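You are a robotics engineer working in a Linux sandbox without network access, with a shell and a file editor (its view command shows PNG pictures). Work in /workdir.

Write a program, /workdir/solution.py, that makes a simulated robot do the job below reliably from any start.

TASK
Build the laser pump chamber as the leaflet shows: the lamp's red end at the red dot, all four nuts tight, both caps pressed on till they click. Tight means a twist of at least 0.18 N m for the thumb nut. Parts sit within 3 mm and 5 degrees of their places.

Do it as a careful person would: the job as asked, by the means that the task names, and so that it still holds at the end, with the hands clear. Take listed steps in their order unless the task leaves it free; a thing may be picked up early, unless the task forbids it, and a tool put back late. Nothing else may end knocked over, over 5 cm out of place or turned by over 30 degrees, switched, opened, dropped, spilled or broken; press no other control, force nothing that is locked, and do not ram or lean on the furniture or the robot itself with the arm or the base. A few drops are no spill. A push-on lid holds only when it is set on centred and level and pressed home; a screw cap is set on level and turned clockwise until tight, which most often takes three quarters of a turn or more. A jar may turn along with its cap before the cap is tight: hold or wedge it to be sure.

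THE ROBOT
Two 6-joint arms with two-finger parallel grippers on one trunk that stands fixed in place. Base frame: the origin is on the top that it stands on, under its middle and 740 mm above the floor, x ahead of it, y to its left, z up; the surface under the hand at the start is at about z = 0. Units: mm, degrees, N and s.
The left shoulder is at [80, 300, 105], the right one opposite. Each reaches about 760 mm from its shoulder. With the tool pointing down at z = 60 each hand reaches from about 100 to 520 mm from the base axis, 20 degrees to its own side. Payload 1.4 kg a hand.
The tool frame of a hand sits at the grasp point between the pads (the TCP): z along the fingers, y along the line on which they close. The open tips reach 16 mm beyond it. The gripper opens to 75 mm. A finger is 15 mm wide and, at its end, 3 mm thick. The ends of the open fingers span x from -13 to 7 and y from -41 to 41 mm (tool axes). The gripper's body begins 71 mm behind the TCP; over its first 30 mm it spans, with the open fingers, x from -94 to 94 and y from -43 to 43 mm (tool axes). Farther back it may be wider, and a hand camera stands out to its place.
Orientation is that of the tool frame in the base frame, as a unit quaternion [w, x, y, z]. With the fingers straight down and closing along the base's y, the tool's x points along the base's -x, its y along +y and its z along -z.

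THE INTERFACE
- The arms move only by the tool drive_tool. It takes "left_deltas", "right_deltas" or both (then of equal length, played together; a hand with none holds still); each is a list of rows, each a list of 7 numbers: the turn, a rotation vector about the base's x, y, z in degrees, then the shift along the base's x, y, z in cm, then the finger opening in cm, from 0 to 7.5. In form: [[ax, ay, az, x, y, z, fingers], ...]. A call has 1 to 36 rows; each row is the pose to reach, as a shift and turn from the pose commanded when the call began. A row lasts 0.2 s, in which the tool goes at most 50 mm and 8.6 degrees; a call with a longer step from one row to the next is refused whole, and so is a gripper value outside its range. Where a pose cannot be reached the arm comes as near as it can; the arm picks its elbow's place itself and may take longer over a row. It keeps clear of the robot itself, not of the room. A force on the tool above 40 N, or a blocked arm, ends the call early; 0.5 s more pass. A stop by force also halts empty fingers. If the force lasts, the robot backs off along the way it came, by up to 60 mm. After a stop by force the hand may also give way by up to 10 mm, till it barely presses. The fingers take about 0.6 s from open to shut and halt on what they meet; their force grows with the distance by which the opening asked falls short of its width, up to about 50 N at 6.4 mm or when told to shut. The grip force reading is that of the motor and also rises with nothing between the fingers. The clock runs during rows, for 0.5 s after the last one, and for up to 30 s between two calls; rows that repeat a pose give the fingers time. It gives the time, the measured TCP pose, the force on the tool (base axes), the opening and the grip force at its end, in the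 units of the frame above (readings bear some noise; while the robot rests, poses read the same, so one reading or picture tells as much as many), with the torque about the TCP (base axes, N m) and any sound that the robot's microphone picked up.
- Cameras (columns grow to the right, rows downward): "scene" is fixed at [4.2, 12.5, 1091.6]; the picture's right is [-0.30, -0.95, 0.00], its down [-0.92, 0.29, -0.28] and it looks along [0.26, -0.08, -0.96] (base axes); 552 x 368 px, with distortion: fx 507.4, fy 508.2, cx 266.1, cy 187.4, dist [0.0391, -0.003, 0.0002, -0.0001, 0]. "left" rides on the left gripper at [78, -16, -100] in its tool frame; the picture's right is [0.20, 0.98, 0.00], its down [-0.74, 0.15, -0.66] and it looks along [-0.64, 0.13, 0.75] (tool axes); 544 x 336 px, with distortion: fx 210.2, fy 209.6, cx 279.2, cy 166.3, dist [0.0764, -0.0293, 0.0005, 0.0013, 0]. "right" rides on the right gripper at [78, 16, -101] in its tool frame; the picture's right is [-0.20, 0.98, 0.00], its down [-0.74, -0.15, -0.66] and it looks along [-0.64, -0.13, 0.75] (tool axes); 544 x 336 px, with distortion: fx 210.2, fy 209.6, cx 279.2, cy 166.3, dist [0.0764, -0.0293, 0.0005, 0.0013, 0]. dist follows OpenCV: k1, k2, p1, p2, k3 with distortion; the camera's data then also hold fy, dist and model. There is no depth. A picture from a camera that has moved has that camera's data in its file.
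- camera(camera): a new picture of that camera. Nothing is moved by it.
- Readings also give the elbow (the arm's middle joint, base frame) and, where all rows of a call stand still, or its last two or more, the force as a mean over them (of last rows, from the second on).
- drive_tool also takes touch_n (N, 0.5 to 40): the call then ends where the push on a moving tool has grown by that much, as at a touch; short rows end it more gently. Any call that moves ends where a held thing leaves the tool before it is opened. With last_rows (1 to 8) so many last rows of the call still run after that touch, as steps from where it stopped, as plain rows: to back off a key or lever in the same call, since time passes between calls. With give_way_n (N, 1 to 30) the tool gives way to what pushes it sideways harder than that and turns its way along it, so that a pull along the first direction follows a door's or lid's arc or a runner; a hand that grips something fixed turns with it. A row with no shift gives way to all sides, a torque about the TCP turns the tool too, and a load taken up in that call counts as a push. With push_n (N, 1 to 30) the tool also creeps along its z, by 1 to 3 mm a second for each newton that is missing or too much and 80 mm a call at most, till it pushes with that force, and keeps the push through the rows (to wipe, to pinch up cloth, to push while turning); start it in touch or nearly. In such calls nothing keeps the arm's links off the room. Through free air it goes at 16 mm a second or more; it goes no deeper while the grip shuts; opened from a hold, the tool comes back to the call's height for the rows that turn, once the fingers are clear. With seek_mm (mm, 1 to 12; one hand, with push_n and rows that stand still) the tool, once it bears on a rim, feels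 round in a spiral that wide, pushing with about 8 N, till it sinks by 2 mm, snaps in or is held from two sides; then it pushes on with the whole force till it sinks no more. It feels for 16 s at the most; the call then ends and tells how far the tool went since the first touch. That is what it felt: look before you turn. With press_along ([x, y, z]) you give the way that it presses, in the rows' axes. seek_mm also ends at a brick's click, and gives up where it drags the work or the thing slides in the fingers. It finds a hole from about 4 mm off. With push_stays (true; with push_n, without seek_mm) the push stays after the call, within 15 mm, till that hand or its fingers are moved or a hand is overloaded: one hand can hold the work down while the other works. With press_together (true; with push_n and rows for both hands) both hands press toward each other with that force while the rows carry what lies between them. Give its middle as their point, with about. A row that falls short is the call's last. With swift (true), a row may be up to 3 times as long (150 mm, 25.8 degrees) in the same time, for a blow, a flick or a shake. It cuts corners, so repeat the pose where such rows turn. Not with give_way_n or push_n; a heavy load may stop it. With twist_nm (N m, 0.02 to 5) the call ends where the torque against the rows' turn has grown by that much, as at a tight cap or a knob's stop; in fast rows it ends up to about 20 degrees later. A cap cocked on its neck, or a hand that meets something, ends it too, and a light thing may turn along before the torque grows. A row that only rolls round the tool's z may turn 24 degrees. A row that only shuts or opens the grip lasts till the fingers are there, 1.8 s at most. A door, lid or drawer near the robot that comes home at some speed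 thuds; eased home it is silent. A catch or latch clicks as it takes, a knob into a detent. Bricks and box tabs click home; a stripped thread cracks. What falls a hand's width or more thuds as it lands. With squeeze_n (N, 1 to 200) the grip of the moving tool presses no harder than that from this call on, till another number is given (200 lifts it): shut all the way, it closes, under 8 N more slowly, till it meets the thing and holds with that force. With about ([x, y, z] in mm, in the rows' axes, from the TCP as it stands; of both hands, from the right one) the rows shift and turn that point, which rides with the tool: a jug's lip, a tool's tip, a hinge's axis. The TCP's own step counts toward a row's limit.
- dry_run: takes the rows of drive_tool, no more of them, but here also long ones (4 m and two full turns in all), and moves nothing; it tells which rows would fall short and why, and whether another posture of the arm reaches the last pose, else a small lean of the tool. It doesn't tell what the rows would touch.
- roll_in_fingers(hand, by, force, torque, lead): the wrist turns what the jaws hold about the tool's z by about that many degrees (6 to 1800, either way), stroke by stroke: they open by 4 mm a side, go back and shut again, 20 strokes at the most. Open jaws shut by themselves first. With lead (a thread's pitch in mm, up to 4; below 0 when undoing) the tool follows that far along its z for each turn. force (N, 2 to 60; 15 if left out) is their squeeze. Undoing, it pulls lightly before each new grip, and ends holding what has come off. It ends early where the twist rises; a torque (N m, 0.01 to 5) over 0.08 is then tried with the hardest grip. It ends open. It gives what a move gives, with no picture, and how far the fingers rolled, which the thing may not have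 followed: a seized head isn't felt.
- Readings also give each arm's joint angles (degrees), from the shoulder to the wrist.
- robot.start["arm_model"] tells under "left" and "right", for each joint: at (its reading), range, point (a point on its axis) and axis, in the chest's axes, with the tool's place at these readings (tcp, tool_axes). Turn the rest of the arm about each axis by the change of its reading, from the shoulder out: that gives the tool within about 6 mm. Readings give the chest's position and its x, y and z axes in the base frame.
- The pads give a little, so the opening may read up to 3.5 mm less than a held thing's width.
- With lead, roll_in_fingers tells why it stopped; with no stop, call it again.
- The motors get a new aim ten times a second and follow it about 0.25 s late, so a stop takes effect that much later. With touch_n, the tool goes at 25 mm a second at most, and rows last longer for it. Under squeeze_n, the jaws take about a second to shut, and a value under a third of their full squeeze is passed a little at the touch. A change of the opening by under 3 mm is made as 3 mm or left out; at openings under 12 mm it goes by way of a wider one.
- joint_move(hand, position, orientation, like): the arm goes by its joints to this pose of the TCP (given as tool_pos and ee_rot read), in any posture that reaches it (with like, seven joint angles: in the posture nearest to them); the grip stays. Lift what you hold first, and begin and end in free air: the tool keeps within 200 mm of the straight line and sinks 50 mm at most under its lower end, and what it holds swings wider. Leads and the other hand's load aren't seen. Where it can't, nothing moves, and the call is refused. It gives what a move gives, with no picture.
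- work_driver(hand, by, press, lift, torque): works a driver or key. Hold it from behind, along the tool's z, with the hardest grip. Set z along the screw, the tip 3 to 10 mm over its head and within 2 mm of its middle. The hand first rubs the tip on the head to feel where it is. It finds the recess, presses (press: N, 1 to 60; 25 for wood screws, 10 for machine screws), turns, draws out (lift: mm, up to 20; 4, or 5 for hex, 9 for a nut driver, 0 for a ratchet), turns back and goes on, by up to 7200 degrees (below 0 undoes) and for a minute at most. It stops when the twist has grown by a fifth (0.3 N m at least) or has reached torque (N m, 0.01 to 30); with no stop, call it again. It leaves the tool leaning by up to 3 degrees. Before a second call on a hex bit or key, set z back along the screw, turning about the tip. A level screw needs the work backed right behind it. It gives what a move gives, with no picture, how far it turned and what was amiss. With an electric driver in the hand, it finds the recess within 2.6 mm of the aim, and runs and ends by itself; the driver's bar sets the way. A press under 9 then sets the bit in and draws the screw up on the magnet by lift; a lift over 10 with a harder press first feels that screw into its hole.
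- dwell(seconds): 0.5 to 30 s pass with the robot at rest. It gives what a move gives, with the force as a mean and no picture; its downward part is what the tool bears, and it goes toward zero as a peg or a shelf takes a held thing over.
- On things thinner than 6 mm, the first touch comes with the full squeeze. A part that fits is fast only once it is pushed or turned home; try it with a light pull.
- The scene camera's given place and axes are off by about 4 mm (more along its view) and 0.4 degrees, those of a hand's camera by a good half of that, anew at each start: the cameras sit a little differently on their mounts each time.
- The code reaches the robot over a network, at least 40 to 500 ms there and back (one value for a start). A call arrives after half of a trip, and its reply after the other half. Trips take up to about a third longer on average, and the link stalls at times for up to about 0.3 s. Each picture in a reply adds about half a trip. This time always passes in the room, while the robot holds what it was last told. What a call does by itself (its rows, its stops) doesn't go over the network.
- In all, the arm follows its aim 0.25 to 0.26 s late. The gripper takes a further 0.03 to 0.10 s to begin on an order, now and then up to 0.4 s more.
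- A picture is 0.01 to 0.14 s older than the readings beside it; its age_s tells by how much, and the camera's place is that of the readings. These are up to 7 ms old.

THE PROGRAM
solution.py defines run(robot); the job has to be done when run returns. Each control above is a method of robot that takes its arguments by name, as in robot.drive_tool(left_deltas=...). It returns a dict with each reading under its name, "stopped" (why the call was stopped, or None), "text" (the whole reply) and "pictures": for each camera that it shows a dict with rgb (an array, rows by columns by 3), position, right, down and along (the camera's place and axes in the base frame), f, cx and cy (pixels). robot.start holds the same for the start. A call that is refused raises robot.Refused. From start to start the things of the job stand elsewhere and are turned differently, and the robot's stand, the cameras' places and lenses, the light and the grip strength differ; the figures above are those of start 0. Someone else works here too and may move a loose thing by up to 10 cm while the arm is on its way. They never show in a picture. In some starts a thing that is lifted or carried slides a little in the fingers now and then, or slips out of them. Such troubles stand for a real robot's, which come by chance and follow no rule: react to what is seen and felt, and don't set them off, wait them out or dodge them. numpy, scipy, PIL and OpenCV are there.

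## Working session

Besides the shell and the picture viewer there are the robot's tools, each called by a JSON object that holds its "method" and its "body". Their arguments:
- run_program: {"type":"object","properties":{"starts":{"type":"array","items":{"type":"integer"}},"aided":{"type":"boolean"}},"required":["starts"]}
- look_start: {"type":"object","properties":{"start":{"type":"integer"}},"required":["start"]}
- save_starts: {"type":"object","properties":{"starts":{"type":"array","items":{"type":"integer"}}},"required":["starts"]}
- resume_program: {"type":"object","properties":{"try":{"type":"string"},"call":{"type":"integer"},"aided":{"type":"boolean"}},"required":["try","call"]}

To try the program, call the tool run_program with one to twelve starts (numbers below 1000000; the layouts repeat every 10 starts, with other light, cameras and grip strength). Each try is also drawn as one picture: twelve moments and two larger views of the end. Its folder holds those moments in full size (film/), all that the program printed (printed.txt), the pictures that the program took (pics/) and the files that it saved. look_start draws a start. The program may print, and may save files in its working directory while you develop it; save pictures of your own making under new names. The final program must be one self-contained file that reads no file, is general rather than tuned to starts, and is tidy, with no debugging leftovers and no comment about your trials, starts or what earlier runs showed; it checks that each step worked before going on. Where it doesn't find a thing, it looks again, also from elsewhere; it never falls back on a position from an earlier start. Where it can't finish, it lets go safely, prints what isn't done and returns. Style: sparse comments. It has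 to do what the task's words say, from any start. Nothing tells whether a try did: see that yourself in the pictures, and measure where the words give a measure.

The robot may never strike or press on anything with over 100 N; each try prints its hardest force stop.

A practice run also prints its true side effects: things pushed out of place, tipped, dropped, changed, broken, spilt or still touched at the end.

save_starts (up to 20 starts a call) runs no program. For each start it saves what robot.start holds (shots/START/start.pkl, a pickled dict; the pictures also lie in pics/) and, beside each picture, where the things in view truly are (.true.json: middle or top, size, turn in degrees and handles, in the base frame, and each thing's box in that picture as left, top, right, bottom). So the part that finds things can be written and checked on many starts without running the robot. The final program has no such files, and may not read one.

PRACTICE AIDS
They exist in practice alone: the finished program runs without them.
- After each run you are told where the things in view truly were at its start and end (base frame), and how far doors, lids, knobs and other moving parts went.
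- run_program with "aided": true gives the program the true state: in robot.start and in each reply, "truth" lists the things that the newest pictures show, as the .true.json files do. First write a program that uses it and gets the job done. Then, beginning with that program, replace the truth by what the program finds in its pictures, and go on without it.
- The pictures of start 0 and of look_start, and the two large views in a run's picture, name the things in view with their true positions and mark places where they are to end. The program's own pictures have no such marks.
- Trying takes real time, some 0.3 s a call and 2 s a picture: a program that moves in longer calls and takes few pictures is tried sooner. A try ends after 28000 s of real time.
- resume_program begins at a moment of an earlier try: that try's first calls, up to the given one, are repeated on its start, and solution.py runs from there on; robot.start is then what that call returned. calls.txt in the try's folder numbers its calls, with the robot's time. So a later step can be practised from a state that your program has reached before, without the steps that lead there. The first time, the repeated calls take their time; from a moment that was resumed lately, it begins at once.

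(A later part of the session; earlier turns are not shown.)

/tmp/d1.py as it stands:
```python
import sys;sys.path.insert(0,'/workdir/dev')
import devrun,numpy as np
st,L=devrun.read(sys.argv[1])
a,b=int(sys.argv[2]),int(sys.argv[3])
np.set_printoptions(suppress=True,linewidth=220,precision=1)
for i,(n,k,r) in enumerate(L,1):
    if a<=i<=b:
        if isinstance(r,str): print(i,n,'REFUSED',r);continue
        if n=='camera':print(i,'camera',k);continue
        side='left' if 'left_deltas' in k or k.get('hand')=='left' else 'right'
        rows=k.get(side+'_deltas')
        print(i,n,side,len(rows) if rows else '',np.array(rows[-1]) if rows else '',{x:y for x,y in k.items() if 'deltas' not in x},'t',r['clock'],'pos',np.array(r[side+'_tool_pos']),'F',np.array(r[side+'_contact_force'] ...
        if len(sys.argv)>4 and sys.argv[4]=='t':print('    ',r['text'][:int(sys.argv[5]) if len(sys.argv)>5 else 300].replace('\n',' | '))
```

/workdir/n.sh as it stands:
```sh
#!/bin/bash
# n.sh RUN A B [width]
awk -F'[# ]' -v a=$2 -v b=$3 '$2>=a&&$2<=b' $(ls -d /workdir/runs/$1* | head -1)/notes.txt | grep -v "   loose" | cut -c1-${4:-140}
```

{"method": "run_program", "body": {"starts": [85,90,91,92,93,94,95,96,97,98,99,100], "aided": true}}

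```text
start 85: the program ran to its end; ended at 1809 s after 667 calls; force stops 1, the hardest at 73 N; side effects: none; picture: runs/031_start85/film.png
truly, at the start (base frame, mm): tube saddle middle [187.0, -206.0, 12.0], turned -98.0 degrees; tube clamp middle [242.0, -333.0, 9.0], turned -83.0 degrees; tube saddle middle [314.0, -238.0, 12.0], turned -65.0 degrees; tube clamp middle [318.0, -404.0, 9.0], turned -88.0 degrees; flat reflector middle [436.0, 147.0, 7.0], turned 0.0 degrees; arched reflector middle [517.0, 225.0, 15.0], turned -10.0 degrees; laser rod middle [313.0, 214.0, 20.0], turned -117.0 degrees; arc lamp middle [270.0, 235.0, 20.0], turned -117.0 degrees; chamber cover middle [451.0, -302.0, 13.0], turned -93.0 degrees; thumb nut middle [491.0, -91.0, 8.0], turned -106.0 degrees; thumb nut middle [462.0, -17.0, 8.0], turned -118.0 degrees; thumb nut middle [432.0, -95.0, 8.0], turned -75.0 degrees; thumb nut middle [440.0, -201.0, 8.0], turned -117.0 degrees; blue port cap middle [454.0, 69.0, 11.0], turned -120.0 degrees; orange port cap middle [503.0, 57.0, 11.0], turned -94.0 degrees; tube rest middle [292.0, 224.0, 10.0], turned -117.0 degrees
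truly, at the end (base frame, mm): tube saddle middle [333.0, 4.0, 32.0], turned -90.0 degrees; tube clamp middle [333.0, -104.0, 53.0], turned -90.0 degrees; tube saddle middle [333.0, -104.0, 32.0], turned -90.0 degrees; tube clamp middle [333.0, 4.0, 53.0], turned -90.0 degrees; laser rod middle [346.0, -50.0, 44.0], turned 90.0 degrees; arc lamp middle [320.0, -49.0, 44.0], turned -90.0 degrees; chamber cover middle [332.0, -51.0, 75.0], turned -90.0 degrees; thumb nut middle [369.0, 4.0, 77.0], turned -70.0 degrees; thumb nut middle [297.0, -104.0, 77.0], turned 23.0 degrees; thumb nut middle [297.0, 4.0, 77.0], turned 42.0 degrees; thumb nut middle [369.0, -104.0, 77.0], turned -76.0 degrees; blue port cap middle [363.0, 57.0, 32.0], turned -164.0 degrees; orange port cap middle [363.0, -157.0, 32.0], turned -128.0 degrees; tube rest middle [291.0, 225.0, 10.0], turned -117.0 degrees; push knob middle [333.0, 500.0, 9.0], turned -90.0 degrees; push knob middle [283.0, 500.0, 9.0], turned -90.0 degrees
Trouble with the flat reflector: the flat reflector slipped out of the fingers.
The pump chamber is built.

start 90: the program ran to its end; ended at 1681 s after 720 calls; force stops 0; side effects: none; picture: runs/031_start90/film.png
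truly, at the start (base frame, mm): tube saddle middle [202.0, -166.0, 12.0], turned -84.0 degrees; tube clamp middle [298.0, -282.0, 9.0], turned -78.0 degrees; tube saddle middle [279.0, -215.0, 12.0], turned -84.0 degrees; tube clamp middle [265.0, -351.0, 9.0], turned -87.0 degrees; flat reflector middle [442.0, 209.0, 7.0], turned -14.0 degrees; arched reflector middle [441.0, 345.0, 15.0], turned -6.0 degrees; laser rod middle [331.0, 272.0, 20.0], turned -111.0 degrees; arc lamp middle [286.0, 289.0, 20.0], turned -111.0 degrees; chamber cover middle [449.0, -284.0, 13.0], turned -91.0 degrees; thumb nut middle [451.0, 44.0, 8.0], turned -65.0 degrees; thumb nut middle [485.0, -23.0, 8.0], turned -90.0 degrees; thumb nut middle [365.0, -160.0, 8.0], turned -78.0 degrees; thumb nut middle [422.0, -155.0, 8.0], turned -119.0 degrees; blue port cap middle [448.0, 90.0, 11.0], turned -98.0 degrees; orange port cap middle [443.0, 134.0, 11.0], turned -112.0 degrees; tube rest middle [309.0, 281.0, 10.0], turned -111.0 degrees
truly, at the end (base frame, mm): tube saddle middle [333.0, 55.0, 32.0], turned -90.0 degrees; tube clamp middle [333.0, -54.0, 53.0], turned -90.0 degrees; tube saddle middle [334.0, -54.0, 32.0], turned -90.0 degrees; tube clamp middle [334.0, 54.0, 53.0], turned 90.0 degrees; laser rod middle [346.0, -1.0, 44.0], turned 90.0 degrees; arc lamp middle [320.0, -1.0, 44.0], turned -90.0 degrees; chamber cover middle [332.0, 0.0, 75.0], turned -90.0 degrees; thumb nut middle [297.0, 54.0, 77.0], turned -56.0 degrees; thumb nut middle [297.0, -54.0, 77.0], turned -69.0 degrees; thumb nut middle [369.0, 54.0, 77.0], turned -40.0 degrees; thumb nut middle [369.0, -54.0, 77.0], turned -67.0 degrees; blue port cap middle [363.0, 107.0, 32.0], turned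 -84.0 degrees; orange port cap middle [363.0, -107.0, 32.0], turned -67.0 degrees; tube rest middle [307.0, 281.0, 10.0], turned -111.0 degrees; push knob middle [433.0, 550.0, 9.0], turned -90.0 degrees; relay middle [493.0, 550.0, 16.0], turned -90.0 degrees
The pump chamber is built.

start 91: the program ran to its end; ended at 1594 s after 689 calls; force stops 0; side effects: none; picture: runs/031_start91/film.png
truly, at the start (base frame, mm): tube saddle middle [288.0, -216.0, 12.0], turned -84.0 degrees; tube clamp middle [289.0, -325.0, 9.0], turned -94.0 degrees; tube saddle middle [254.0, -273.0, 12.0], turned -111.0 degrees; tube clamp middle [258.0, -400.0, 9.0], turned -68.0 degrees; flat reflector middle [437.0, 137.0, 7.0], turned 3.0 degrees; arched reflector middle [530.0, 231.0, 15.0], turned -9.0 degrees; laser rod middle [304.0, 209.0, 20.0], turned -108.0 degrees; arc lamp middle [259.0, 224.0, 20.0], turned -108.0 degrees; chamber cover middle [449.0, -347.0, 13.0], turned -106.0 degrees; thumb nut middle [460.0, -18.0, 8.0], turned -95.0 degrees; thumb nut middle [440.0, -71.0, 8.0], turned -102.0 degrees; thumb nut middle [478.0, -129.0, 8.0], turned -79.0 degrees; thumb nut middle [437.0, -205.0, 8.0], turned -104.0 degrees; blue port cap middle [456.0, 51.0, 11.0], turned -84.0 degrees; orange port cap middle [492.0, 27.0, 11.0], turned -101.0 degrees; tube rest middle [282.0, 216.0, 10.0], turned -108.0 degrees
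truly, at the end (base frame, mm): tube saddle middle [333.0, 4.0, 32.0], turned -90.0 degrees; tube clamp middle [333.0, -105.0, 53.0], turned -90.0 degrees; tube saddle middle [333.0, -104.0, 32.0], turned -90.0 degrees; tube clamp middle [333.0, 4.0, 53.0], turned -90.0 degrees; laser rod middle [346.0, -50.0, 44.0], turned -90.0 degrees; arc lamp middle [320.0, -50.0, 44.0], turned -90.0 degrees; chamber cover middle [333.0, -51.0, 75.0], turned -90.0 degrees; thumb nut middle [369.0, 4.0, 77.0], turned -89.0 degrees; thumb nut middle [297.0, -104.0, 77.0], turned 13.0 degrees; thumb nut middle [297.0, 4.0, 77.0], turned -24.0 degrees; thumb nut middle [369.0, -104.0, 77.0], turned -4.0 degrees; blue port cap middle [363.0, 57.0, 32.0], turned -145.0 degrees; orange port cap middle [363.0, -157.0, 32.0], turned -145.0 degrees; tube rest middle [279.0, 217.0, 10.0], turned -108.0 degrees; pump chamber leaflet middle [634.0, -43.0, 133.0], turned -94.0 degrees
The pump chamber is built.

start 92: the program ran to its end; ended at 1650 s after 723 calls; force stops 0; side effects: none; picture: runs/031_start92/film.png
truly, at the start (base frame, mm): tube saddle middle [297.0, -221.0, 12.0], turned -92.0 degrees; tube clamp middle [425.0, -228.0, 9.0], turned -107.0 degrees; tube saddle middle [264.0, -285.0, 12.0], turned -90.0 degrees; tube clamp middle [344.0, -345.0, 9.0], turned -82.0 degrees; flat reflector middle [454.0, 124.0, 7.0], turned -1.0 degrees; arched reflector middle [348.0, 282.0, 15.0], turned 7.0 degrees; laser rod middle [227.0, 99.0, 20.0], turned -97.0 degrees; arc lamp middle [179.0, 105.0, 20.0], turned -97.0 degrees; chamber cover middle [464.0, -337.0, 13.0], turned -87.0 degrees; thumb nut middle [452.0, 15.0, 8.0], turned -70.0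 degrees; thumb nut middle [462.0, -47.0, 8.0], turned -96.0 degrees; thumb nut middle [452.0, -108.0, 8.0], turned -124.0 degrees; thumb nut middle [495.0, -159.0, 8.0], turned -70.0 degrees; blue port cap middle [351.0, 141.0, 11.0], turned -69.0 degrees; orange port cap middle [499.0, 59.0, 11.0], turned -110.0 degrees; push knob middle [383.0, 500.0, 9.0], turned -90.0 degrees
truly, at the end (base frame, mm): tube saddle middle [333.0, 5.0, 32.0], turned -90.0 degrees; tube clamp middle [333.0, 4.0, 53.0], turned -90.0 degrees; tube saddle middle [333.0, -105.0, 32.0], turned -90.0 degrees; tube clamp middle [333.0, -105.0, 53.0], turned -90.0 degrees; laser rod middle [346.0, -50.0, 44.0], turned -90.0 degrees; arc lamp middle [320.0, -51.0, 44.0], turned -90.0 degrees; chamber cover middle [333.0, -50.0, 75.0], turned -90.0 degrees; thumb nut middle [297.0, 4.0, 77.0], turned -29.0 degrees; thumb nut middle [369.0, 4.0, 77.0], turned -89.0 degrees; thumb nut middle [369.0, -104.0, 77.0], turned -85.0 degrees; thumb nut middle [297.0, -104.0, 77.0], turned -76.0 degrees; blue port cap middle [363.0, 57.0, 32.0], turned -39.0 degrees; orange port cap middle [363.0, -157.0, 32.0], turned -155.0 degrees; push knob middle [333.0, 500.0, 9.0], turned -90.0 degrees; push knob middle [283.0, 500.0, 9.0], turned -90.0 degrees; push knob middle [383.0, 500.0, 9.0], turned -90.0 degrees
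Trouble with the near left thumb nut: the thumb nut did not come between the fingers.
The pump chamber is built.

start 93: the program ran to its end; ended at 2070 s after 776 calls; force stops 0; side effects: none; picture: runs/031_start93/film.png
truly, at the start (base frame, mm): tube saddle middle [203.0, -182.0, 12.0], turned -92.0 degrees; tube clamp middle [254.0, -247.0, 9.0], turned -91.0 degrees; tube saddle middle [335.0, -167.0, 12.0], turned -99.0 degrees; tube clamp middle [260.0, -315.0, 9.0], turned -84.0 degrees; flat reflector middle [440.0, 180.0, 7.0], turned 0.0 degrees; arched reflector middle [467.0, 283.0, 15.0], turned 29.0 degrees; laser rod middle [329.0, 296.0, 20.0], turned -74.0 degrees; arc lamp middle [283.0, 283.0, 20.0], turned -74.0 degrees; chamber cover middle [444.0, -307.0, 13.0], turned -104.0 degrees; thumb nut middle [452.0, 48.0, 8.0], turned -88.0 degrees; thumb nut middle [492.0, 3.0, 8.0], turned -103.0 degrees; thumb nut middle [428.0, -85.0, 8.0], turned -79.0 degrees; thumb nut middle [441.0, -150.0, 8.0], turned -81.0 degrees; blue port cap middle [421.0, 112.0, 11.0], turned -103.0 degrees; orange port cap middle [484.0, 122.0, 11.0], turned -94.0 degrees; tube rest middle [307.0, 290.0, 10.0], turned -74.0 degrees
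truly, at the end (base frame, mm): tube saddle middle [333.0, -55.0, 32.0], turned -90.0 degrees; tube saddle middle [333.0, 55.0, 32.0], turned -90.0 degrees; tube clamp middle [333.0, -55.0, 53.0], turned -90.0 degrees; laser rod middle [346.0, 0.0, 44.0], turned -90.0 degrees; arc lamp middle [320.0, 1.0, 44.0], turned -90.0 degrees; chamber cover middle [332.0, 0.0, 75.0], turned -90.0 degrees; thumb nut middle [297.0, 54.0, 77.0], turned -75.0 degrees; thumb nut middle [369.0, 54.0, 77.0], turned -37.0 degrees; thumb nut middle [297.0, -54.0, 77.0], turned -39.0 degrees; thumb nut middle [369.0, -54.0, 77.0], turned -27.0 degrees; blue port cap middle [363.0, 107.0, 32.0], turned -73.0 degrees; orange port cap middle [363.0, -107.0, 32.0], turned -75.0 degrees; tube rest middle [306.0, 289.0, 10.0], turned -74.0 degrees; push knob middle [333.0, 550.0, 9.0], turned -90.0 degrees; push knob middle [283.0, 550.0, 9.0], turned -90.0 degrees; push knob middle [383.0, 550.0, 9.0], turned -90.0 degrees
Trouble with the arched reflector: the arched reflector slipped out of the fingers.
Trouble with the arched reflector: the arched reflector slipped out of the fingers.
The pump chamber is built.

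start 94: the program ran to its end; ended at 1803 s after 685 calls; force stops 0; side effects: none; picture: runs/031_start94/film.png
truly, at the start (base frame, mm): tube saddle middle [351.0, -218.0, 12.0], turned -78.0 degrees; tube clamp middle [353.0, -285.0, 9.0], turned -119.0 degrees; tube saddle middle [221.0, -204.0, 12.0], turned -102.0 degrees; tube clamp middle [339.0, -387.0, 9.0], turned -125.0 degrees; flat reflector middle [450.0, 139.0, 7.0], turned 15.0 degrees; arched reflector middle [450.0, 241.0, 15.0], turned 1.0 degrees; laser rod middle [315.0, 233.0, 20.0], turned -115.0 degrees; arc lamp middle [272.0, 253.0, 20.0], turned -115.0 degrees; chamber cover middle [463.0, -335.0, 13.0], turned -90.0 degrees; thumb nut middle [447.0, 7.0, 8.0], turned -75.0 degrees; thumb nut middle [490.0, -48.0, 8.0], turned -117.0 degrees; thumb nut middle [493.0, -95.0, 8.0], turned -80.0 degrees; thumb nut middle [465.0, -206.0, 8.0], turned -115.0 degrees; blue port cap middle [490.0, 15.0, 11.0], turned -76.0 degrees; orange port cap middle [436.0, 65.0, 11.0], turned -104.0 degrees; tube rest middle [294.0, 242.0, 10.0], turned -115.0 degrees
truly, at the end (base frame, mm): tube saddle middle [333.0, -104.0, 32.0], turned -90.0 degrees; tube clamp middle [333.0, -104.0, 53.0], turned -90.0 degrees; tube saddle middle [333.0, 4.0, 32.0], turned -90.0 degrees; tube clamp middle [333.0, 4.0, 53.0], turned -90.0 degrees; flat reflector middle [333.0, -50.0, 27.0], turned -90.0 degrees; laser rod middle [346.0, -50.0, 44.0], turned 90.0 degrees; arc lamp middle [320.0, -50.0, 44.0], turned -90.0 degrees; chamber cover middle [333.0, -50.0, 75.0], turned -90.0 degrees; thumb nut middle [297.0, 4.0, 77.0], turned -61.0 degrees; thumb nut middle [297.0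, -104.0, 77.0], turned -96.0 degrees; thumb nut middle [369.0, 4.0, 77.0], turned -45.0 degrees; thumb nut middle [369.0, -104.0, 77.0], turned -65.0 degrees; blue port cap middle [363.0, 57.0, 32.0], turned -121.0 degrees; orange port cap middle [363.0, -157.0, 32.0], turned 179.0 degrees; tube rest middle [293.0, 243.0, 10.0], turned -115.0 degrees; push knob middle [333.0, 500.0, 9.0], turned -90.0 degrees
The pump chamber is built.

start 95: the program ran to its end; ended at 1743 s after 780 calls; force stops 0; side effects: none; picture: runs/031_start95/film.png
truly, at the start (base frame, mm): tube saddle middle [187.0, -206.0, 12.0], turned -98.0 degrees; tube clamp middle [242.0, -333.0, 9.0], turned -83.0 degrees; tube saddle middle [314.0, -238.0, 12.0], turned -65.0 degrees; tube clamp middle [318.0, -404.0, 9.0], turned -88.0 degrees; flat reflector middle [436.0, 147.0, 7.0], turned 0.0 degrees; arched reflector middle [517.0, 225.0, 15.0], turned -10.0 degrees; laser rod middle [313.0, 214.0, 20.0], turned -117.0 degrees; arc lamp middle [270.0, 235.0, 20.0], turned -117.0 degrees; chamber cover middle [451.0, -302.0, 13.0], turned -93.0 degrees; thumb nut middle [491.0, -91.0, 8.0], turned -106.0 degrees; thumb nut middle [462.0, -17.0, 8.0], turned -118.0 degrees; thumb nut middle [432.0, -95.0, 8.0], turned -75.0 degrees; thumb nut middle [440.0, -201.0, 8.0], turned -117.0 degrees; blue port cap middle [454.0, 69.0, 11.0], turned -120.0 degrees; orange port cap middle [503.0, 57.0, 11.0], turned -94.0 degrees; tube rest middle [292.0, 224.0, 10.0], turned -117.0 degrees
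truly, at the end (base frame, mm): tube saddle middle [334.0, 4.0, 32.0], turned -90.0 degrees; tube clamp middle [333.0, -104.0, 53.0], turned -90.0 degrees; tube saddle middle [333.0, -104.0, 32.0], turned -90.0 degrees; tube clamp middle [333.0, 4.0, 53.0], turned -90.0 degrees; laser rod middle [346.0, -50.0, 44.0], turned 90.0 degrees; arc lamp middle [320.0, -49.0, 44.0], turned -90.0 degrees; chamber cover middle [332.0, -50.0, 75.0], turned -90.0 degrees; thumb nut middle [369.0, 4.0, 77.0], turned -69.0 degrees; thumb nut middle [297.0, -104.0, 77.0], turned 21.0 degrees; thumb nut middle [297.0, 4.0, 77.0], turned 37.0 degrees; thumb nut middle [369.0, -104.0, 77.0], turned -75.0 degrees; blue port cap middle [363.0, 57.0, 32.0], turned -91.0 degrees; orange port cap middle [363.0, -157.0, 32.0], turned -124.0 degrees; tube rest middle [291.0, 225.0, 10.0], turned -117.0 degrees; push knob middle [383.0, 500.0, 9.0], turned -90.0 degrees; push knob middle [433.0, 500.0, 9.0], turned -90.0 degrees
Trouble with the left saddle: the saddle is not where it was.
The pump chamber is built.

start 96: the program ran to its end; ended at 1911 s after 750 calls; force stops 0; side effects: none; picture: runs/031_start96/film.png
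truly, at the start (base frame, mm): tube saddle middle [320.0, -170.0, 12.0], turned -93.0 degrees; tube clamp middle [295.0, -278.0, 9.0], turned -85.0 degrees; tube saddle middle [210.0, -212.0, 12.0], turned -124.0 degrees; tube clamp middle [367.0, -342.0, 9.0], turned -71.0 degrees; flat reflector middle [446.0, 197.0, 7.0], turned -6.0 degrees; arched reflector middle [473.0, 306.0, 15.0], turned 25.0 degrees; laser rod middle [349.0, 215.0, 20.0], turned -93.0 degrees; arc lamp middle [301.0, 217.0, 20.0], turned -93.0 degrees; chamber cover middle [437.0, -233.0, 13.0], turned -89.0 degrees; thumb nut middle [450.0, 51.0, 8.0], turned -85.0 degrees; thumb nut middle [467.0, -2.0, 8.0], turned -56.0 degrees; thumb nut middle [477.0, -83.0, 8.0], turned -68.0 degrees; thumb nut middle [434.0, -134.0, 8.0], turned -99.0 degrees; blue port cap middle [449.0, 110.0, 11.0], turned -83.0 degrees; orange port cap middle [491.0, 75.0, 11.0], turned -79.0 degrees; tube rest middle [325.0, 216.0, 10.0], turned -93.0 degrees
truly, at the end (base frame, mm): tube saddle middle [334.0, -54.0, 32.0], turned -89.0 degrees; tube clamp middle [333.0, -55.0, 53.0], turned -90.0 degrees; tube saddle middle [333.0, 54.0, 32.0], turned -90.0 degrees; laser rod middle [346.0, 0.0, 44.0], turned -90.0 degrees; arc lamp middle [320.0, 0.0, 44.0], turned -90.0 degrees; chamber cover middle [333.0, 0.0, 75.0], turned -90.0 degrees; thumb nut middle [297.0, 54.0, 77.0], turned -74.0 degrees; thumb nut middle [369.0, 54.0, 77.0], turned 12.0 degrees; thumb nut middle [297.0, -54.0, 77.0], turned 59.0 degrees; thumb nut middle [369.0, -54.0, 77.0], turned -41.0 degrees; blue port cap middle [363.0, 107.0, 32.0], turned -52.0 degrees; orange port cap middle [363.0, -107.0, 32.0], turned -63.0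 degrees; tube rest middle [327.0, 214.0, 10.0], turned -96.0 degrees; pump chamber leaflet middle [623.0, -23.0, 133.0], turned -89.0 degrees
Trouble with the arched reflector: the arched reflector is not where it was.
The pump chamber is built.

start 97: the program ran to its end; ended at 1816 s after 711 calls; force stops 0; side effects: none; picture: runs/031_start97/film.png
truly, at the start (base frame, mm): tube saddle middle [312.0, -180.0, 12.0], turned -81.0 degrees; tube clamp middle [291.0, -273.0, 9.0], turned -88.0 degrees; tube saddle middle [268.0, -238.0, 12.0], turned -90.0 degrees; tube clamp middle [385.0, -353.0, 9.0], turned -110.0 degrees; flat reflector middle [420.0, 181.0, 7.0], turned -24.0 degrees; arched reflector middle [447.0, 324.0, 15.0], turned 13.0 degrees; laser rod middle [326.0, 286.0, 20.0], turned -90.0 degrees; arc lamp middle [278.0, 286.0, 20.0], turned -90.0 degrees; chamber cover middle [449.0, -236.0, 13.0], turned -88.0 degrees; thumb nut middle [484.0, 56.0, 8.0], turned -69.0 degrees; thumb nut middle [423.0, 6.0, 8.0], turned -92.0 degrees; thumb nut middle [471.0, -9.0, 8.0], turned -124.0 degrees; thumb nut middle [469.0, -77.0, 8.0], turned -97.0 degrees; blue port cap middle [421.0, 71.0, 11.0], turned -97.0 degrees; orange port cap middle [486.0, 103.0, 11.0], turned -81.0 degrees; tube rest middle [303.0, 286.0, 10.0], turned -90.0 degrees
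truly, at the end (base frame, mm): tube saddle middle [334.0, -54.0, 32.0], turned -90.0 degrees; tube clamp middle [334.0, -55.0, 53.0], turned -90.0 degrees; tube saddle middle [333.0, 55.0, 32.0], turned -90.0 degrees; tube clamp middle [333.0, 54.0, 53.0], turned -90.0 degrees; flat reflector middle [333.0, 0.0, 27.0], turned -90.0 degrees; arched reflector middle [333.0, -1.0, 46.0], turned -90.0 degrees; laser rod middle [346.0, 0.0, 44.0], turned -90.0 degrees; arc lamp middle [320.0, 0.0, 44.0], turned -90.0 degrees; chamber cover middle [332.0, 0.0, 75.0], turned -90.0 degrees; thumb nut middle [297.0, 54.0, 77.0], turned -29.0 degrees; thumb nut middle [297.0, -54.0, 77.0], turned 20.0 degrees; thumb nut middle [369.0, 54.0, 77.0], turned -27.0 degrees; thumb nut middle [369.0, -54.0, 77.0], turned -55.0 degrees; blue port cap middle [363.0, 107.0, 32.0], turned -110.0 degrees; orange port cap middle [363.0, -107.0, 32.0], turned -52.0 degrees; tube rest middle [303.0, 286.0, 10.0], turned -90.0 degrees
The pump chamber is built.

start 98: the program ran to its end; ended at 1674 s after 700 calls; force stops 0; side effects: none; picture: runs/031_start98/film.png
truly, at the start (base frame, mm): tube saddle middle [206.0, -105.0, 12.0], turned -109.0 degrees; tube clamp middle [349.0, -267.0, 9.0], turned -113.0 degrees; tube saddle middle [235.0, -182.0, 12.0], turned -101.0 degrees; tube clamp middle [335.0, -345.0, 9.0], turned -122.0 degrees; flat reflector middle [449.0, 198.0, 7.0], turned 28.0 degrees; arched reflector middle [461.0, 327.0, 15.0], turned 5.0 degrees; laser rod middle [339.0, 270.0, 20.0], turned -104.0 degrees; arc lamp middle [292.0, 281.0, 20.0], turned -104.0 degrees; chamber cover middle [471.0, -267.0, 13.0], turned -90.0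 degrees; thumb nut middle [496.0, 6.0, 8.0], turned -105.0 degrees; thumb nut middle [437.0, -11.0, 8.0], turned -92.0 degrees; thumb nut middle [468.0, -58.0, 8.0], turned -82.0 degrees; thumb nut middle [353.0, -170.0, 8.0], turned -58.0 degrees; blue port cap middle [434.0, 41.0, 11.0], turned -105.0 degrees; orange port cap middle [442.0, 112.0, 11.0], turned -99.0 degrees; tube rest middle [316.0, 275.0, 10.0], turned -104.0 degrees
truly, at the end (base frame, mm): tube saddle middle [333.0, 54.0, 32.0], turned -90.0 degrees; tube clamp middle [333.0, -55.0, 53.0], turned -90.0 degrees; tube saddle middle [333.0, -54.0, 32.0], turned -90.0 degrees; tube clamp middle [333.0, 54.0, 53.0], turned -91.0 degrees; flat reflector middle [333.0, 1.0, 27.0], turned -90.0 degrees; laser rod middle [346.0, 0.0, 44.0], turned 90.0 degrees; arc lamp middle [320.0, 1.0, 44.0], turned -90.0 degrees; chamber cover middle [333.0, 0.0, 75.0], turned -90.0 degrees; thumb nut middle [369.0, 54.0, 77.0], turned -45.0 degrees; thumb nut middle [297.0, 54.0, 77.0], turned 170.0 degrees; thumb nut middle [297.0, -54.0, 77.0], turned 44.0 degrees; thumb nut middle [369.0, -54.0, 77.0], turned -2.0 degrees; orange port cap middle [363.0, -107.0, 32.0], turned -67.0 degrees; tube rest middle [315.0, 275.0, 10.0], turned -103.0 degrees; push knob middle [333.0, 550.0, 9.0], turned -90.0 degrees; push knob middle [283.0, 550.0, 9.0], turned -90.0 degrees
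The pump chamber is built.

start 99: the program ran to its end; ended at 2253 s after 858 calls; force stops 0; side effects: none; picture: runs/031_start99/film.png
truly, at the start (base frame, mm): tube saddle middle [357.0, -171.0, 12.0], turned -89.0 degrees; tube clamp middle [229.0, -139.0, 9.0], turned -101.0 degrees; tube saddle middle [215.0, -216.0, 12.0], turned -102.0 degrees; tube clamp middle [281.0, -339.0, 9.0], turned -97.0 degrees; flat reflector middle [459.0, 193.0, 7.0], turned -31.0 degrees; arched reflector middle [468.0, 321.0, 15.0], turned -38.0 degrees; laser rod middle [347.0, 280.0, 20.0], turned -86.0 degrees; arc lamp middle [299.0, 277.0, 20.0], turned -86.0 degrees; chamber cover middle [455.0, -291.0, 13.0], turned -85.0 degrees; thumb nut middle [493.0, -30.0, 8.0], turned -87.0 degrees; thumb nut middle [449.0, 48.0, 8.0], turned -121.0 degrees; thumb nut middle [486.0, -76.0, 8.0], turned -105.0 degrees; thumb nut middle [434.0, -87.0, 8.0], turned -70.0 degrees; blue port cap middle [353.0, 164.0, 11.0], turned -92.0 degrees; orange port cap middle [496.0, 120.0, 11.0], turned -96.0 degrees; tube rest middle [324.0, 279.0, 10.0], turned -86.0 degrees
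truly, at the end (base frame, mm): tube saddle middle [333.0, 55.0, 32.0], turned -90.0 degrees; tube clamp middle [226.0, -137.0, 9.0], turned -99.0 degrees; tube saddle middle [333.0, -54.0, 32.0], turned -90.0 degrees; tube clamp middle [333.0, -55.0, 53.0], turned -90.0 degrees; flat reflector middle [333.0, 1.0, 27.0], turned -90.0 degrees; arched reflector middle [334.0, -1.0, 46.0], turned -91.0 degrees; laser rod middle [346.0, -3.0, 46.0], turned -90.0 degrees; arc lamp middle [320.0, 0.0, 44.0], turned -90.0 degrees; chamber cover middle [455.0, -291.0, 13.0], turned -85.0 degrees; thumb nut middle [493.0, -30.0, 8.0], turned -87.0 degrees; thumb nut middle [449.0, 48.0, 8.0], turned -121.0 degrees; thumb nut middle [486.0, -76.0, 8.0], turned -105.0 degrees; thumb nut middle [434.0, -87.0, 8.0], turned -70.0 degrees; orange port cap middle [496.0, 120.0, 11.0], turned -96.0 degrees; tube rest middle [322.0, 279.0, 10.0], turned -86.0 degrees; pump chamber leaflet middle [632.0, 0.0, 133.0], turned -90.0 degrees
Trouble with the left clamp: the clamp does not go into its seat.
Trouble with the left clamp: the clamp does not go into its seat.
Trouble with the left clamp: the clamp does not go into its seat.
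Trouble with the left clamp: the clamp does not go into its seat.
Trouble with the left clamp: the clamp does not go into its seat.
Trouble with the left clamp: the clamp does not go into its seat.
Trouble with the left clamp: the clamp does not go into its seat.
Trouble with the left clamp: the clamp does not go into its seat.
Trouble with the left clamp: the clamp does not go into its seat.
Not done: left clamp, cover, far right thumb nut, near left thumb nut, far left thumb nut, near right thumb nut, blue cap, orange cap.

start 100: the program ran to its end; ended at 3414 s after 1427 calls; force stops 0; side effects: none; picture: runs/031_start100/film.png
truly, at the start (base frame, mm): tube saddle middle [202.0, -166.0, 12.0], turned -84.0 degrees; tube clamp middle [298.0, -282.0, 9.0], turned -78.0 degrees; tube saddle middle [279.0, -215.0, 12.0], turned -84.0 degrees; tube clamp middle [265.0, -351.0, 9.0], turned -87.0 degrees; flat reflector middle [442.0, 209.0, 7.0], turned -14.0 degrees; arched reflector middle [441.0, 345.0, 15.0], turned -6.0 degrees; laser rod middle [331.0, 272.0, 20.0], turned -111.0 degrees; arc lamp middle [286.0, 289.0, 20.0], turned -111.0 degrees; chamber cover middle [449.0, -284.0, 13.0], turned -91.0 degrees; thumb nut middle [451.0, 44.0, 8.0], turned -65.0 degrees; thumb nut middle [485.0, -23.0, 8.0], turned -90.0 degrees; thumb nut middle [365.0, -160.0, 8.0], turned -78.0 degrees; thumb nut middle [422.0, -155.0, 8.0], turned -119.0 degrees; blue port cap middle [448.0, 90.0, 11.0], turned -98.0 degrees; orange port cap middle [443.0, 134.0, 11.0], turned -112.0 degrees; tube rest middle [309.0, 281.0, 10.0], turned -111.0 degrees
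truly, at the end (base frame, mm): tube saddle middle [332.0, 55.0, 32.0], turned -90.0 degrees; laser rod middle [346.0, 0.0, 44.0], turned 90.0 degrees; arc lamp middle [320.0, 1.0, 44.0], turned -90.0 degrees; chamber cover middle [333.0, -1.0, 75.0], turned -90.0 degrees; thumb nut middle [297.0, 54.0, 77.0], turned -146.0 degrees; thumb nut middle [369.0, 54.0, 77.0], turned -8.0 degrees; thumb nut middle [369.0, -54.0, 77.0], turned -8.0 degrees; thumb nut middle [471.0, 302.0, 8.0], turned -11.0 degrees; blue port cap middle [448.0, 90.0, 11.0], turned -98.0 degrees; orange port cap middle [443.0, 134.0, 11.0], turned -112.0 degrees; tube rest middle [308.0, 281.0, 10.0], turned -111.0 degrees; push knob middle [333.0, 550.0, 9.0], turned -90.0 degrees; push knob middle [283.0, 550.0, 9.0], turned -90.0 degrees; push knob middle [383.0, 550.0, 9.0], turned -90.0 degrees; push knob middle [433.0, 550.0, 9.0], turned -90.0 degrees; relay middle [493.0, 550.0, 16.0], turned -90.0 degrees
Trouble with the right saddle: the fingers did not close on the saddle.
Trouble with the far right thumb nut: the thumb nut slipped out of the fingers.
Trouble with the near right thumb nut: the thumb nut does not come to lie as it should.
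Trouble with the near right thumb nut: the thumb nut does not come to lie as it should.
Trouble with the near right thumb nut: the thumb nut slipped out of the fingers.
Trouble with the near right thumb nut: the thumb nut slipped out of the fingers.
Trouble with the near right thumb nut: the thumb nut does not go into its seat.
Trouble with the near right thumb nut: the thumb nut does not go into its seat.
Trouble with the near right thumb nut: the thumb nut does not go into its seat.
Trouble with the near right thumb nut: the thumb nut does not go into its seat.
Trouble with the near right thumb nut: the thumb nut slipped out of the fingers.
Not done: near right thumb nut, blue cap, orange cap.
```

```bash
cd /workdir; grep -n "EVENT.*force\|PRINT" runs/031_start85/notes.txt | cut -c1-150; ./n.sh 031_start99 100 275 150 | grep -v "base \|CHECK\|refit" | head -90
```

```text
41:#99 PRINT Trouble with the flat reflector: the flat reflector slipped out of the fingers.
293:#660 EVENT snap stopped in row 5 (right hand): the force on the tool passed its limit at 73 N (the reading False
297:#667 PRINT The pump chamber is built.
#101 plan flat reflector 3.91 left 16 0.40 [-0.0 16.0 19.5] -30.95 -90.28 [333.3 14.7 39.7] 0.00
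#107 gripped [0.4 0.8 0.7 -0.0 -0.3 0.1] [0.1 -1.0 2.1 -0.3 -0.7 0.4] 53.60
#109 hold flat reflector 0.63 [-0.1 0.3 1.0 -0.1 -0.1 -0.4] 53.60 Terr[0.7 -3.1 0.4]y-31t0
#112 hold flat reflector 0.59 [1.2 -0.5 1.4 0.2 5.1 0.4] 53.60 Terr[0.0 -1.7 0.9]y-91t6
#114   down 24 [-0.4 -1.0 -22.6 0.0 0.1 -0.2]
#115   rub 24 [1.3 -0.3 -17.0 -0.0 -0.1 -0.1]
#117   home [0.4 -0.7 -0.0 0.3 0.1 -0.2]
#118 hold flat reflector 0.55 [-0.5 0.8 0.5 0.4 -0.2 0.4] 53.60 Terr[0.6 -1.8 -0.2]y-90t0
#118   seated [-0.5 -0.4 -0.3 0.4 -0.4 0.2]
#122 PLACED flat reflector 0.60 [0.2 1.1 0.0 0.1 -0.5 0.1] T[333.0 1.0 27.0]y-90t0
#123 plan laser rod 3.07 left 16 0.15 [0.0 0.0 11.0] -86.88 -90.28 [346.2 -1.4 54.7] 0.00
#132 gripped [1.1 -0.9 -2.0 -0.1 0.4 -0.2] [0.4 0.4 1.3 -0.1 -0.1 0.0] 9.40
#134 hold laser rod 0.62 [-1.0 -0.0 -0.5 -0.0 -1.6 0.1] 9.40 Terr[2.4 -1.2 -1.0]y-86t6
#135 lagging [-0.9 1.6 -5.3 0.3 0.7 0.0] [0.4 -0.3 0.0]
#138 hold laser rod 0.78 [0.3 -0.0 -0.4 0.0 -0.8 -0.1] 9.40 Terr[0.2 -1.4 0.3]y-89t6
#140   down 8 [-2.1 0.7 -5.5 0.6 0.2 -0.2]
#141   rub 8 [-0.6 1.5 -2.1 0.3 0.2 0.1]
#142   home [-1.2 2.5 -0.3 0.6 0.5 0.2]
#143 hold laser rod 0.75 [-0.0 -0.3 -0.1 -0.0 1.5 0.1] 9.40 Terr[0.3 -1.9 -0.1]y-90t7
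#143   seated [-0.6 2.5 -1.3 -0.9 -0.1 0.4]
#147 PLACED laser rod 0.71 [0.5 -2.6 1.4 0.5 -0.0 -0.3] T[346.0 -2.0 46.0]y-90t7
#148 plan lamp 2.98 left 16 0.30 [0.0 -0.0 11.0] -84.74 -90.28 [320.2 -1.2 54.7] 0.00
#156 gripped [-0.5 0.2 -2.3 0.1 0.3 -0.0] [0.7 -1.0 1.2 -0.1 -0.3 0.1] 9.20
#158 hold lamp 0.69 [0.1 -0.0 0.4 -0.0 -0.0 0.0] 9.20 Terr[2.0 -1.0 -2.5]y-86t9
#159 lagging [-3.7 1.1 -3.1 0.3 0.4 -0.0] [-1.5 2.2 -0.6]
#162 hold lamp 0.78 [0.2 0.0 0.3 -0.0 0.8 -0.0] 9.20 Terr[1.0 -1.7 -2.6]y-90t10
#164   down 8 [0.9 1.3 -1.6 -0.3 -0.0 0.1]
#165   home [0.5 0.5 2.2 0.1 0.1 -0.1]
#166 hold lamp 0.72 [-0.0 0.1 0.3 -0.0 0.6 0.0] 9.20 Terr[0.1 -2.1 -2.8]y-90t9
#166   seated [0.2 0.1 2.9 -0.5 0.2 -0.2]
#170 PLACED lamp 0.63 [-0.3 0.9 -1.5 -0.3 -0.0 0.2] T[320.0 1.0 44.0]y-90t9
#171 plan arched reflector 3.31 left 16 5.10 [0.0 1.4 30.4] -38.63 -90.28 [333.2 0.1 60.6] 5.00
#177 gripped [-0.0 0.9 0.2 0.3 -0.1 0.1] [0.0 -0.2 1.9 0.0 -0.6 0.0] 53.60
#179 hold arched reflector 0.73 [0.3 0.1 0.5 -0.4 -0.1 -0.1] 53.60 Terr[1.5 -1.1 -2.1]y-38t1
#182 hold arched reflector 0.73 [0.1 -0.1 -0.0 0.1 0.8 0.0] 53.60 Terr[0.0 -1.0 0.2]y-90t1
#184   down 21 [0.4 1.6 -16.4 -0.0 0.1 0.1]
#185   down 14 [0.9 1.1 -13.1 -0.1 0.1 0.1]
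#186   rub 14 [0.2 -0.7 -6.7 -0.3 -0.2 -0.0]
#188   home [-0.9 -0.2 -1.2 0.2 0.2 -0.2]
#189 hold arched reflector 0.69 [-0.1 0.0 -0.1 0.1 -0.5 -0.1] 53.60 Terr[0.2 -1.8 -0.2]y-90t1
#189   seated [-1.0 -0.3 -1.4 0.7 0.1 -0.2]
#193 PLACED arched reflector 0.72 [0.8 0.9 0.8 -0.1 0.5 0.0] T[334.0 1.0 46.0]y-90t0
#195 plan clamp 5.88 right 16 4.98 [-37.6 -0.0 20.4] -7.56 -0.28 [370.5 -55.5 64.6] 5.00
#201 gripped [-0.7 -0.4 0.2 -0.1 -0.1 0.3] [-0.3 -0.7 1.5 -0.1 -0.2 0.3] 17.10
#203 hold clamp 0.50 [-0.4 -0.4 0.1 0.3 0.1 -0.2] 17.10 Terr[-0.7 -2.1 -2.2]y-97t0
#206 hold clamp 0.74 [-0.1 0.1 -0.1 0.2 -0.1 0.1] 17.10 Terr[1.1 -2.4 -1.2]y-90t0
#208   down 35.20 [-0.2 -0.3 -28.3 0.2 -0.0 -0.0]
#209   down 22.60 [-0.4 -0.1 -20.8 -0.3 0.3 0.0]
#210   rub 22.60 [-0.1 0.0 -12.2 -0.4 0.1 0.0]
#212   home [-0.3 -0.5 2.3 -0.3 0.3 -0.1]
#213 hold clamp 0.65 [-0.0 0.1 -0.0 0.0 0.1 -0.0] 17.10 Terr[1.1 -1.9 -2.1]y-90t1
#213   seated [-0.7 -0.1 1.9 -0.4 0.2 -0.0]
#217 PLACED right clamp 0.70 [0.3 -0.4 -0.2 0.0 0.2 -0.2] T[333.0 -54.0 53.0]y-90t0
#218 plan arched reflector 4.06 right 16 0.00 [0.0 0.0 30.0] 89.73 89.73 [334.0 -0.4 60.2] 0.00
#221 PLACED arched reflector 0.73 [1.1 1.3 0.2 1.0 -0.4 -0.2] T[334.0 1.0 46.0]y-90t0
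#228 PLACED arched reflector 0.68 [1.2 0.8 -0.4 0.2 -1.4 -0.2] T[334.0 -1.0 46.0]y-90t0
#229 plan clamp 9.48 right 16 14.98 [43.1 -0.0 20.9] -10.71 -0.28 [290.3 52.9 65.1] 15.00
#235 gripped [-0.3 0.6 -1.1 -0.0 0.1 0.2] [-0.7 0.4 0.2 0.2 0.2 0.3] 17.30
#237 hold clamp 0.76 [-0.1 -0.2 -0.0 -0.1 0.0 0.0] 17.30 Terr[2.1 -0.8 1.2]y-101t1
#240 hold clamp 0.76 [-0.1 0.1 0.0 0.1 -0.1 0.1] 17.30 Terr[3.8 -1.6 -1.1]y-89t0
#242   down 35.20 [-0.2 -1.5 -33.1 -0.1 0.0 -0.2]
#243   rub 35.20 [-0.3 -0.2 -25.8 -0.1 0.1 0.2]
#244   down 22.60 [-0.6 -0.8 -19.0 -0.2 0.1 0.1]
#246   home [-0.7 -1.2 -4.6 -0.7 0.5 -0.1]
#247   AGAIN Terr[1.7 -0.2 -3.0]y-90t1
#251 hold clamp 0.80 [-0.2 -0.0 -0.0 -0.1 -0.3 -0.1] 17.30 Terr[4.3 -1.9 -0.9]y-90t1
#253   down 35.20 [0.5 -1.7 -32.8 -0.1 0.2 -0.1]
#254   rub 35.20 [-0.2 -0.4 -27.3 -0.4 0.5 0.1]
#255   down 22.60 [0.3 -0.8 -19.9 -0.4 0.5 -0.0]
#256   rub 22.60 [-0.7 -1.1 -18.1 -0.8 0.9 0.1]
#258   home [-0.5 -1.3 -3.8 -0.7 0.8 -0.1]
#259 hold clamp 0.68 [-0.1 -0.1 -0.3 0.0 -0.2 0.1] 17.30 Terr[2.7 -0.9 -1.9]y-90t1
#259   seated [-1.5 -0.7 -5.9 -1.0 1.0 0.2]
#260   AGAIN Terr[2.7 -0.9 -1.9]y-90t1
#264 hold clamp 0.75 [-0.2 0.1 -0.0 0.0 -0.3 -0.1] 17.30 Terr[3.8 -2.3 -1.0]y-90t1
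#266   down 35.20 [-0.0 -0.4 -29.9 0.1 0.1 -0.2]
#267   down 22.60 [0.4 -1.1 -17.5 0.0 0.1 -0.2]
#269   home [0.5 -1.3 -6.9 -1.3 0.9 -0.1]
#270   AGAIN Terr[1.9 -0.4 -1.3]y-90t2
#274   wide [0.3 0.4 0.1 -0.0 0.1 -0.5] 0.70 [0.8 0.0 1.4 -0.1 1.9 -0.1] 0.79
#274 hold clamp 0.79 [0.8 0.0 1.4 -0.1 1.9 -0.1] 17.30 Terr[4.0 -2.1 -0.4]y-90t2
```

```bash
cd /workdir && ./n.sh 031_start85 640 667 150 | grep -v "base \|CHECK\|refit"; python3 dev/d1.py runs/031_start85 656 662 | cut -c1-260; grep -h "EVENT snap" -B1 runs/03[01]*/notes.txt | grep press | awk '{print $3}' | sort -n | uniq -c
```

```text
#641 hold orange cap 0.87 [1.8 0.4 0.7 0.0 0.2 -0.0] 16.40 Terr[-2.2 0.6 -1.8]y-93t0
#644 hold orange cap 0.77 [-0.2 -0.1 0.1 -0.0 -0.2 0.0] 16.40 Terr[-1.4 -0.5 0.3]y-123t2
#646   down 14.00 [0.5 0.6 -11.9 -0.2 0.2 0.1]
#647   rub 14.00 [0.9 0.4 -6.1 0.0 -0.0 0.0]
#648   home [0.4 1.0 -1.8 0.1 0.1 0.1]
#655   on top [-0.6 0.2 -2.6 -0.0 0.2 0.1]
#656   press 6 [12.0 5.8 10.8 1.8 -3.2 0.1] [-0.9 -1.1 2.0]
#657   press 12 [12.6 6.6 11.7 1.9 -3.6 0.1] [-1.1 -0.3 7.2]
#658   press 18 [14.2 7.0 13.1 2.1 -4.0 0.1] [0.1 0.1 11.8]
#659   press 24 [15.0 8.0 14.1 2.3 -4.3 0.2] [0.3 1.5 16.5]
#660 EVENT snap stopped in row 5 (right hand): the force on the tool passed its limit at 73 N (the reading False
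#660   press 30 [29.5 14.5 29.3 3.9 -7.8 0.1] [0.7 -0.8 0.7]
#662 PLACED orange cap 0.80 [0.5 0.2 0.6 -0.3 -0.2 -0.0] T[363.0 -157.0 32.0]y-128t0
#667 PRINT The pump chamber is built.
#667 cpu 48.62
656 drive_tool right 5 [-2.5  5.2 -0.1 -1.9 -0.9 -1.9  0. ] {} t 1790.8 pos [ 347.8 -162.2   59.2] F [-0.9 -1.1  2. ] M [0.04, -0.03, 0.0] gap 0.0 q   
657 drive_tool right 5 [-2.5  5.1 -0.1 -1.9 -0.9 -1.6  0. ] {} t 1792.7 pos [ 347.2 -163.    58.3] F [-1.1 -0.3  7.2] M [0.02, -0.11, 0.0] gap 0.0 q   
658 drive_tool right 5 [-2.5  5.1 -0.  -2.  -1.  -1.3  0. ] {} t 1794.6 pos [ 345.6 -163.5   56.8] F [ 0.1  0.1 11.8] M [0.06, -0.05, 0.01] gap 0.0 q   
659 drive_tool right 5 [-2.5  5.1 -0.  -2.1 -1.  -1.1  0. ] {} t 1796.5 pos [ 344.6 -164.1   55.8] F [ 0.3  1.5 16.5] M [0.05, -0.17, -0.05] gap 0.0 q   
660 drive_tool right 5 [-2.5  5.1 -0.  -2.1 -1.  -0.8  0. ] {} t 1798.7 pos [ 330.  -170.7   39.9] F [ 0.7 -0.8  0.7] M [0.01, -0.05, -0.01] gap 0.0 q  stopped in row 5 (right hand): the force on the tool passed its limit at 73 N (the readings are from after t
661 drive_tool right 5 [ 4.  -7.9 -0.1  3.   1.4  4.7  0. ] {} t 1800.6 pos [ 350.3 -162.1   78.4] F [ 0.1  0.6 -0.9] M [-0.02, -0.01, -0.02] gap 0.0 q   {'stops so far': '1, the hardest at 73 N'}
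662 camera {'camera': 'right'}
     18 12
     18 18
      4 24
      1 30
```

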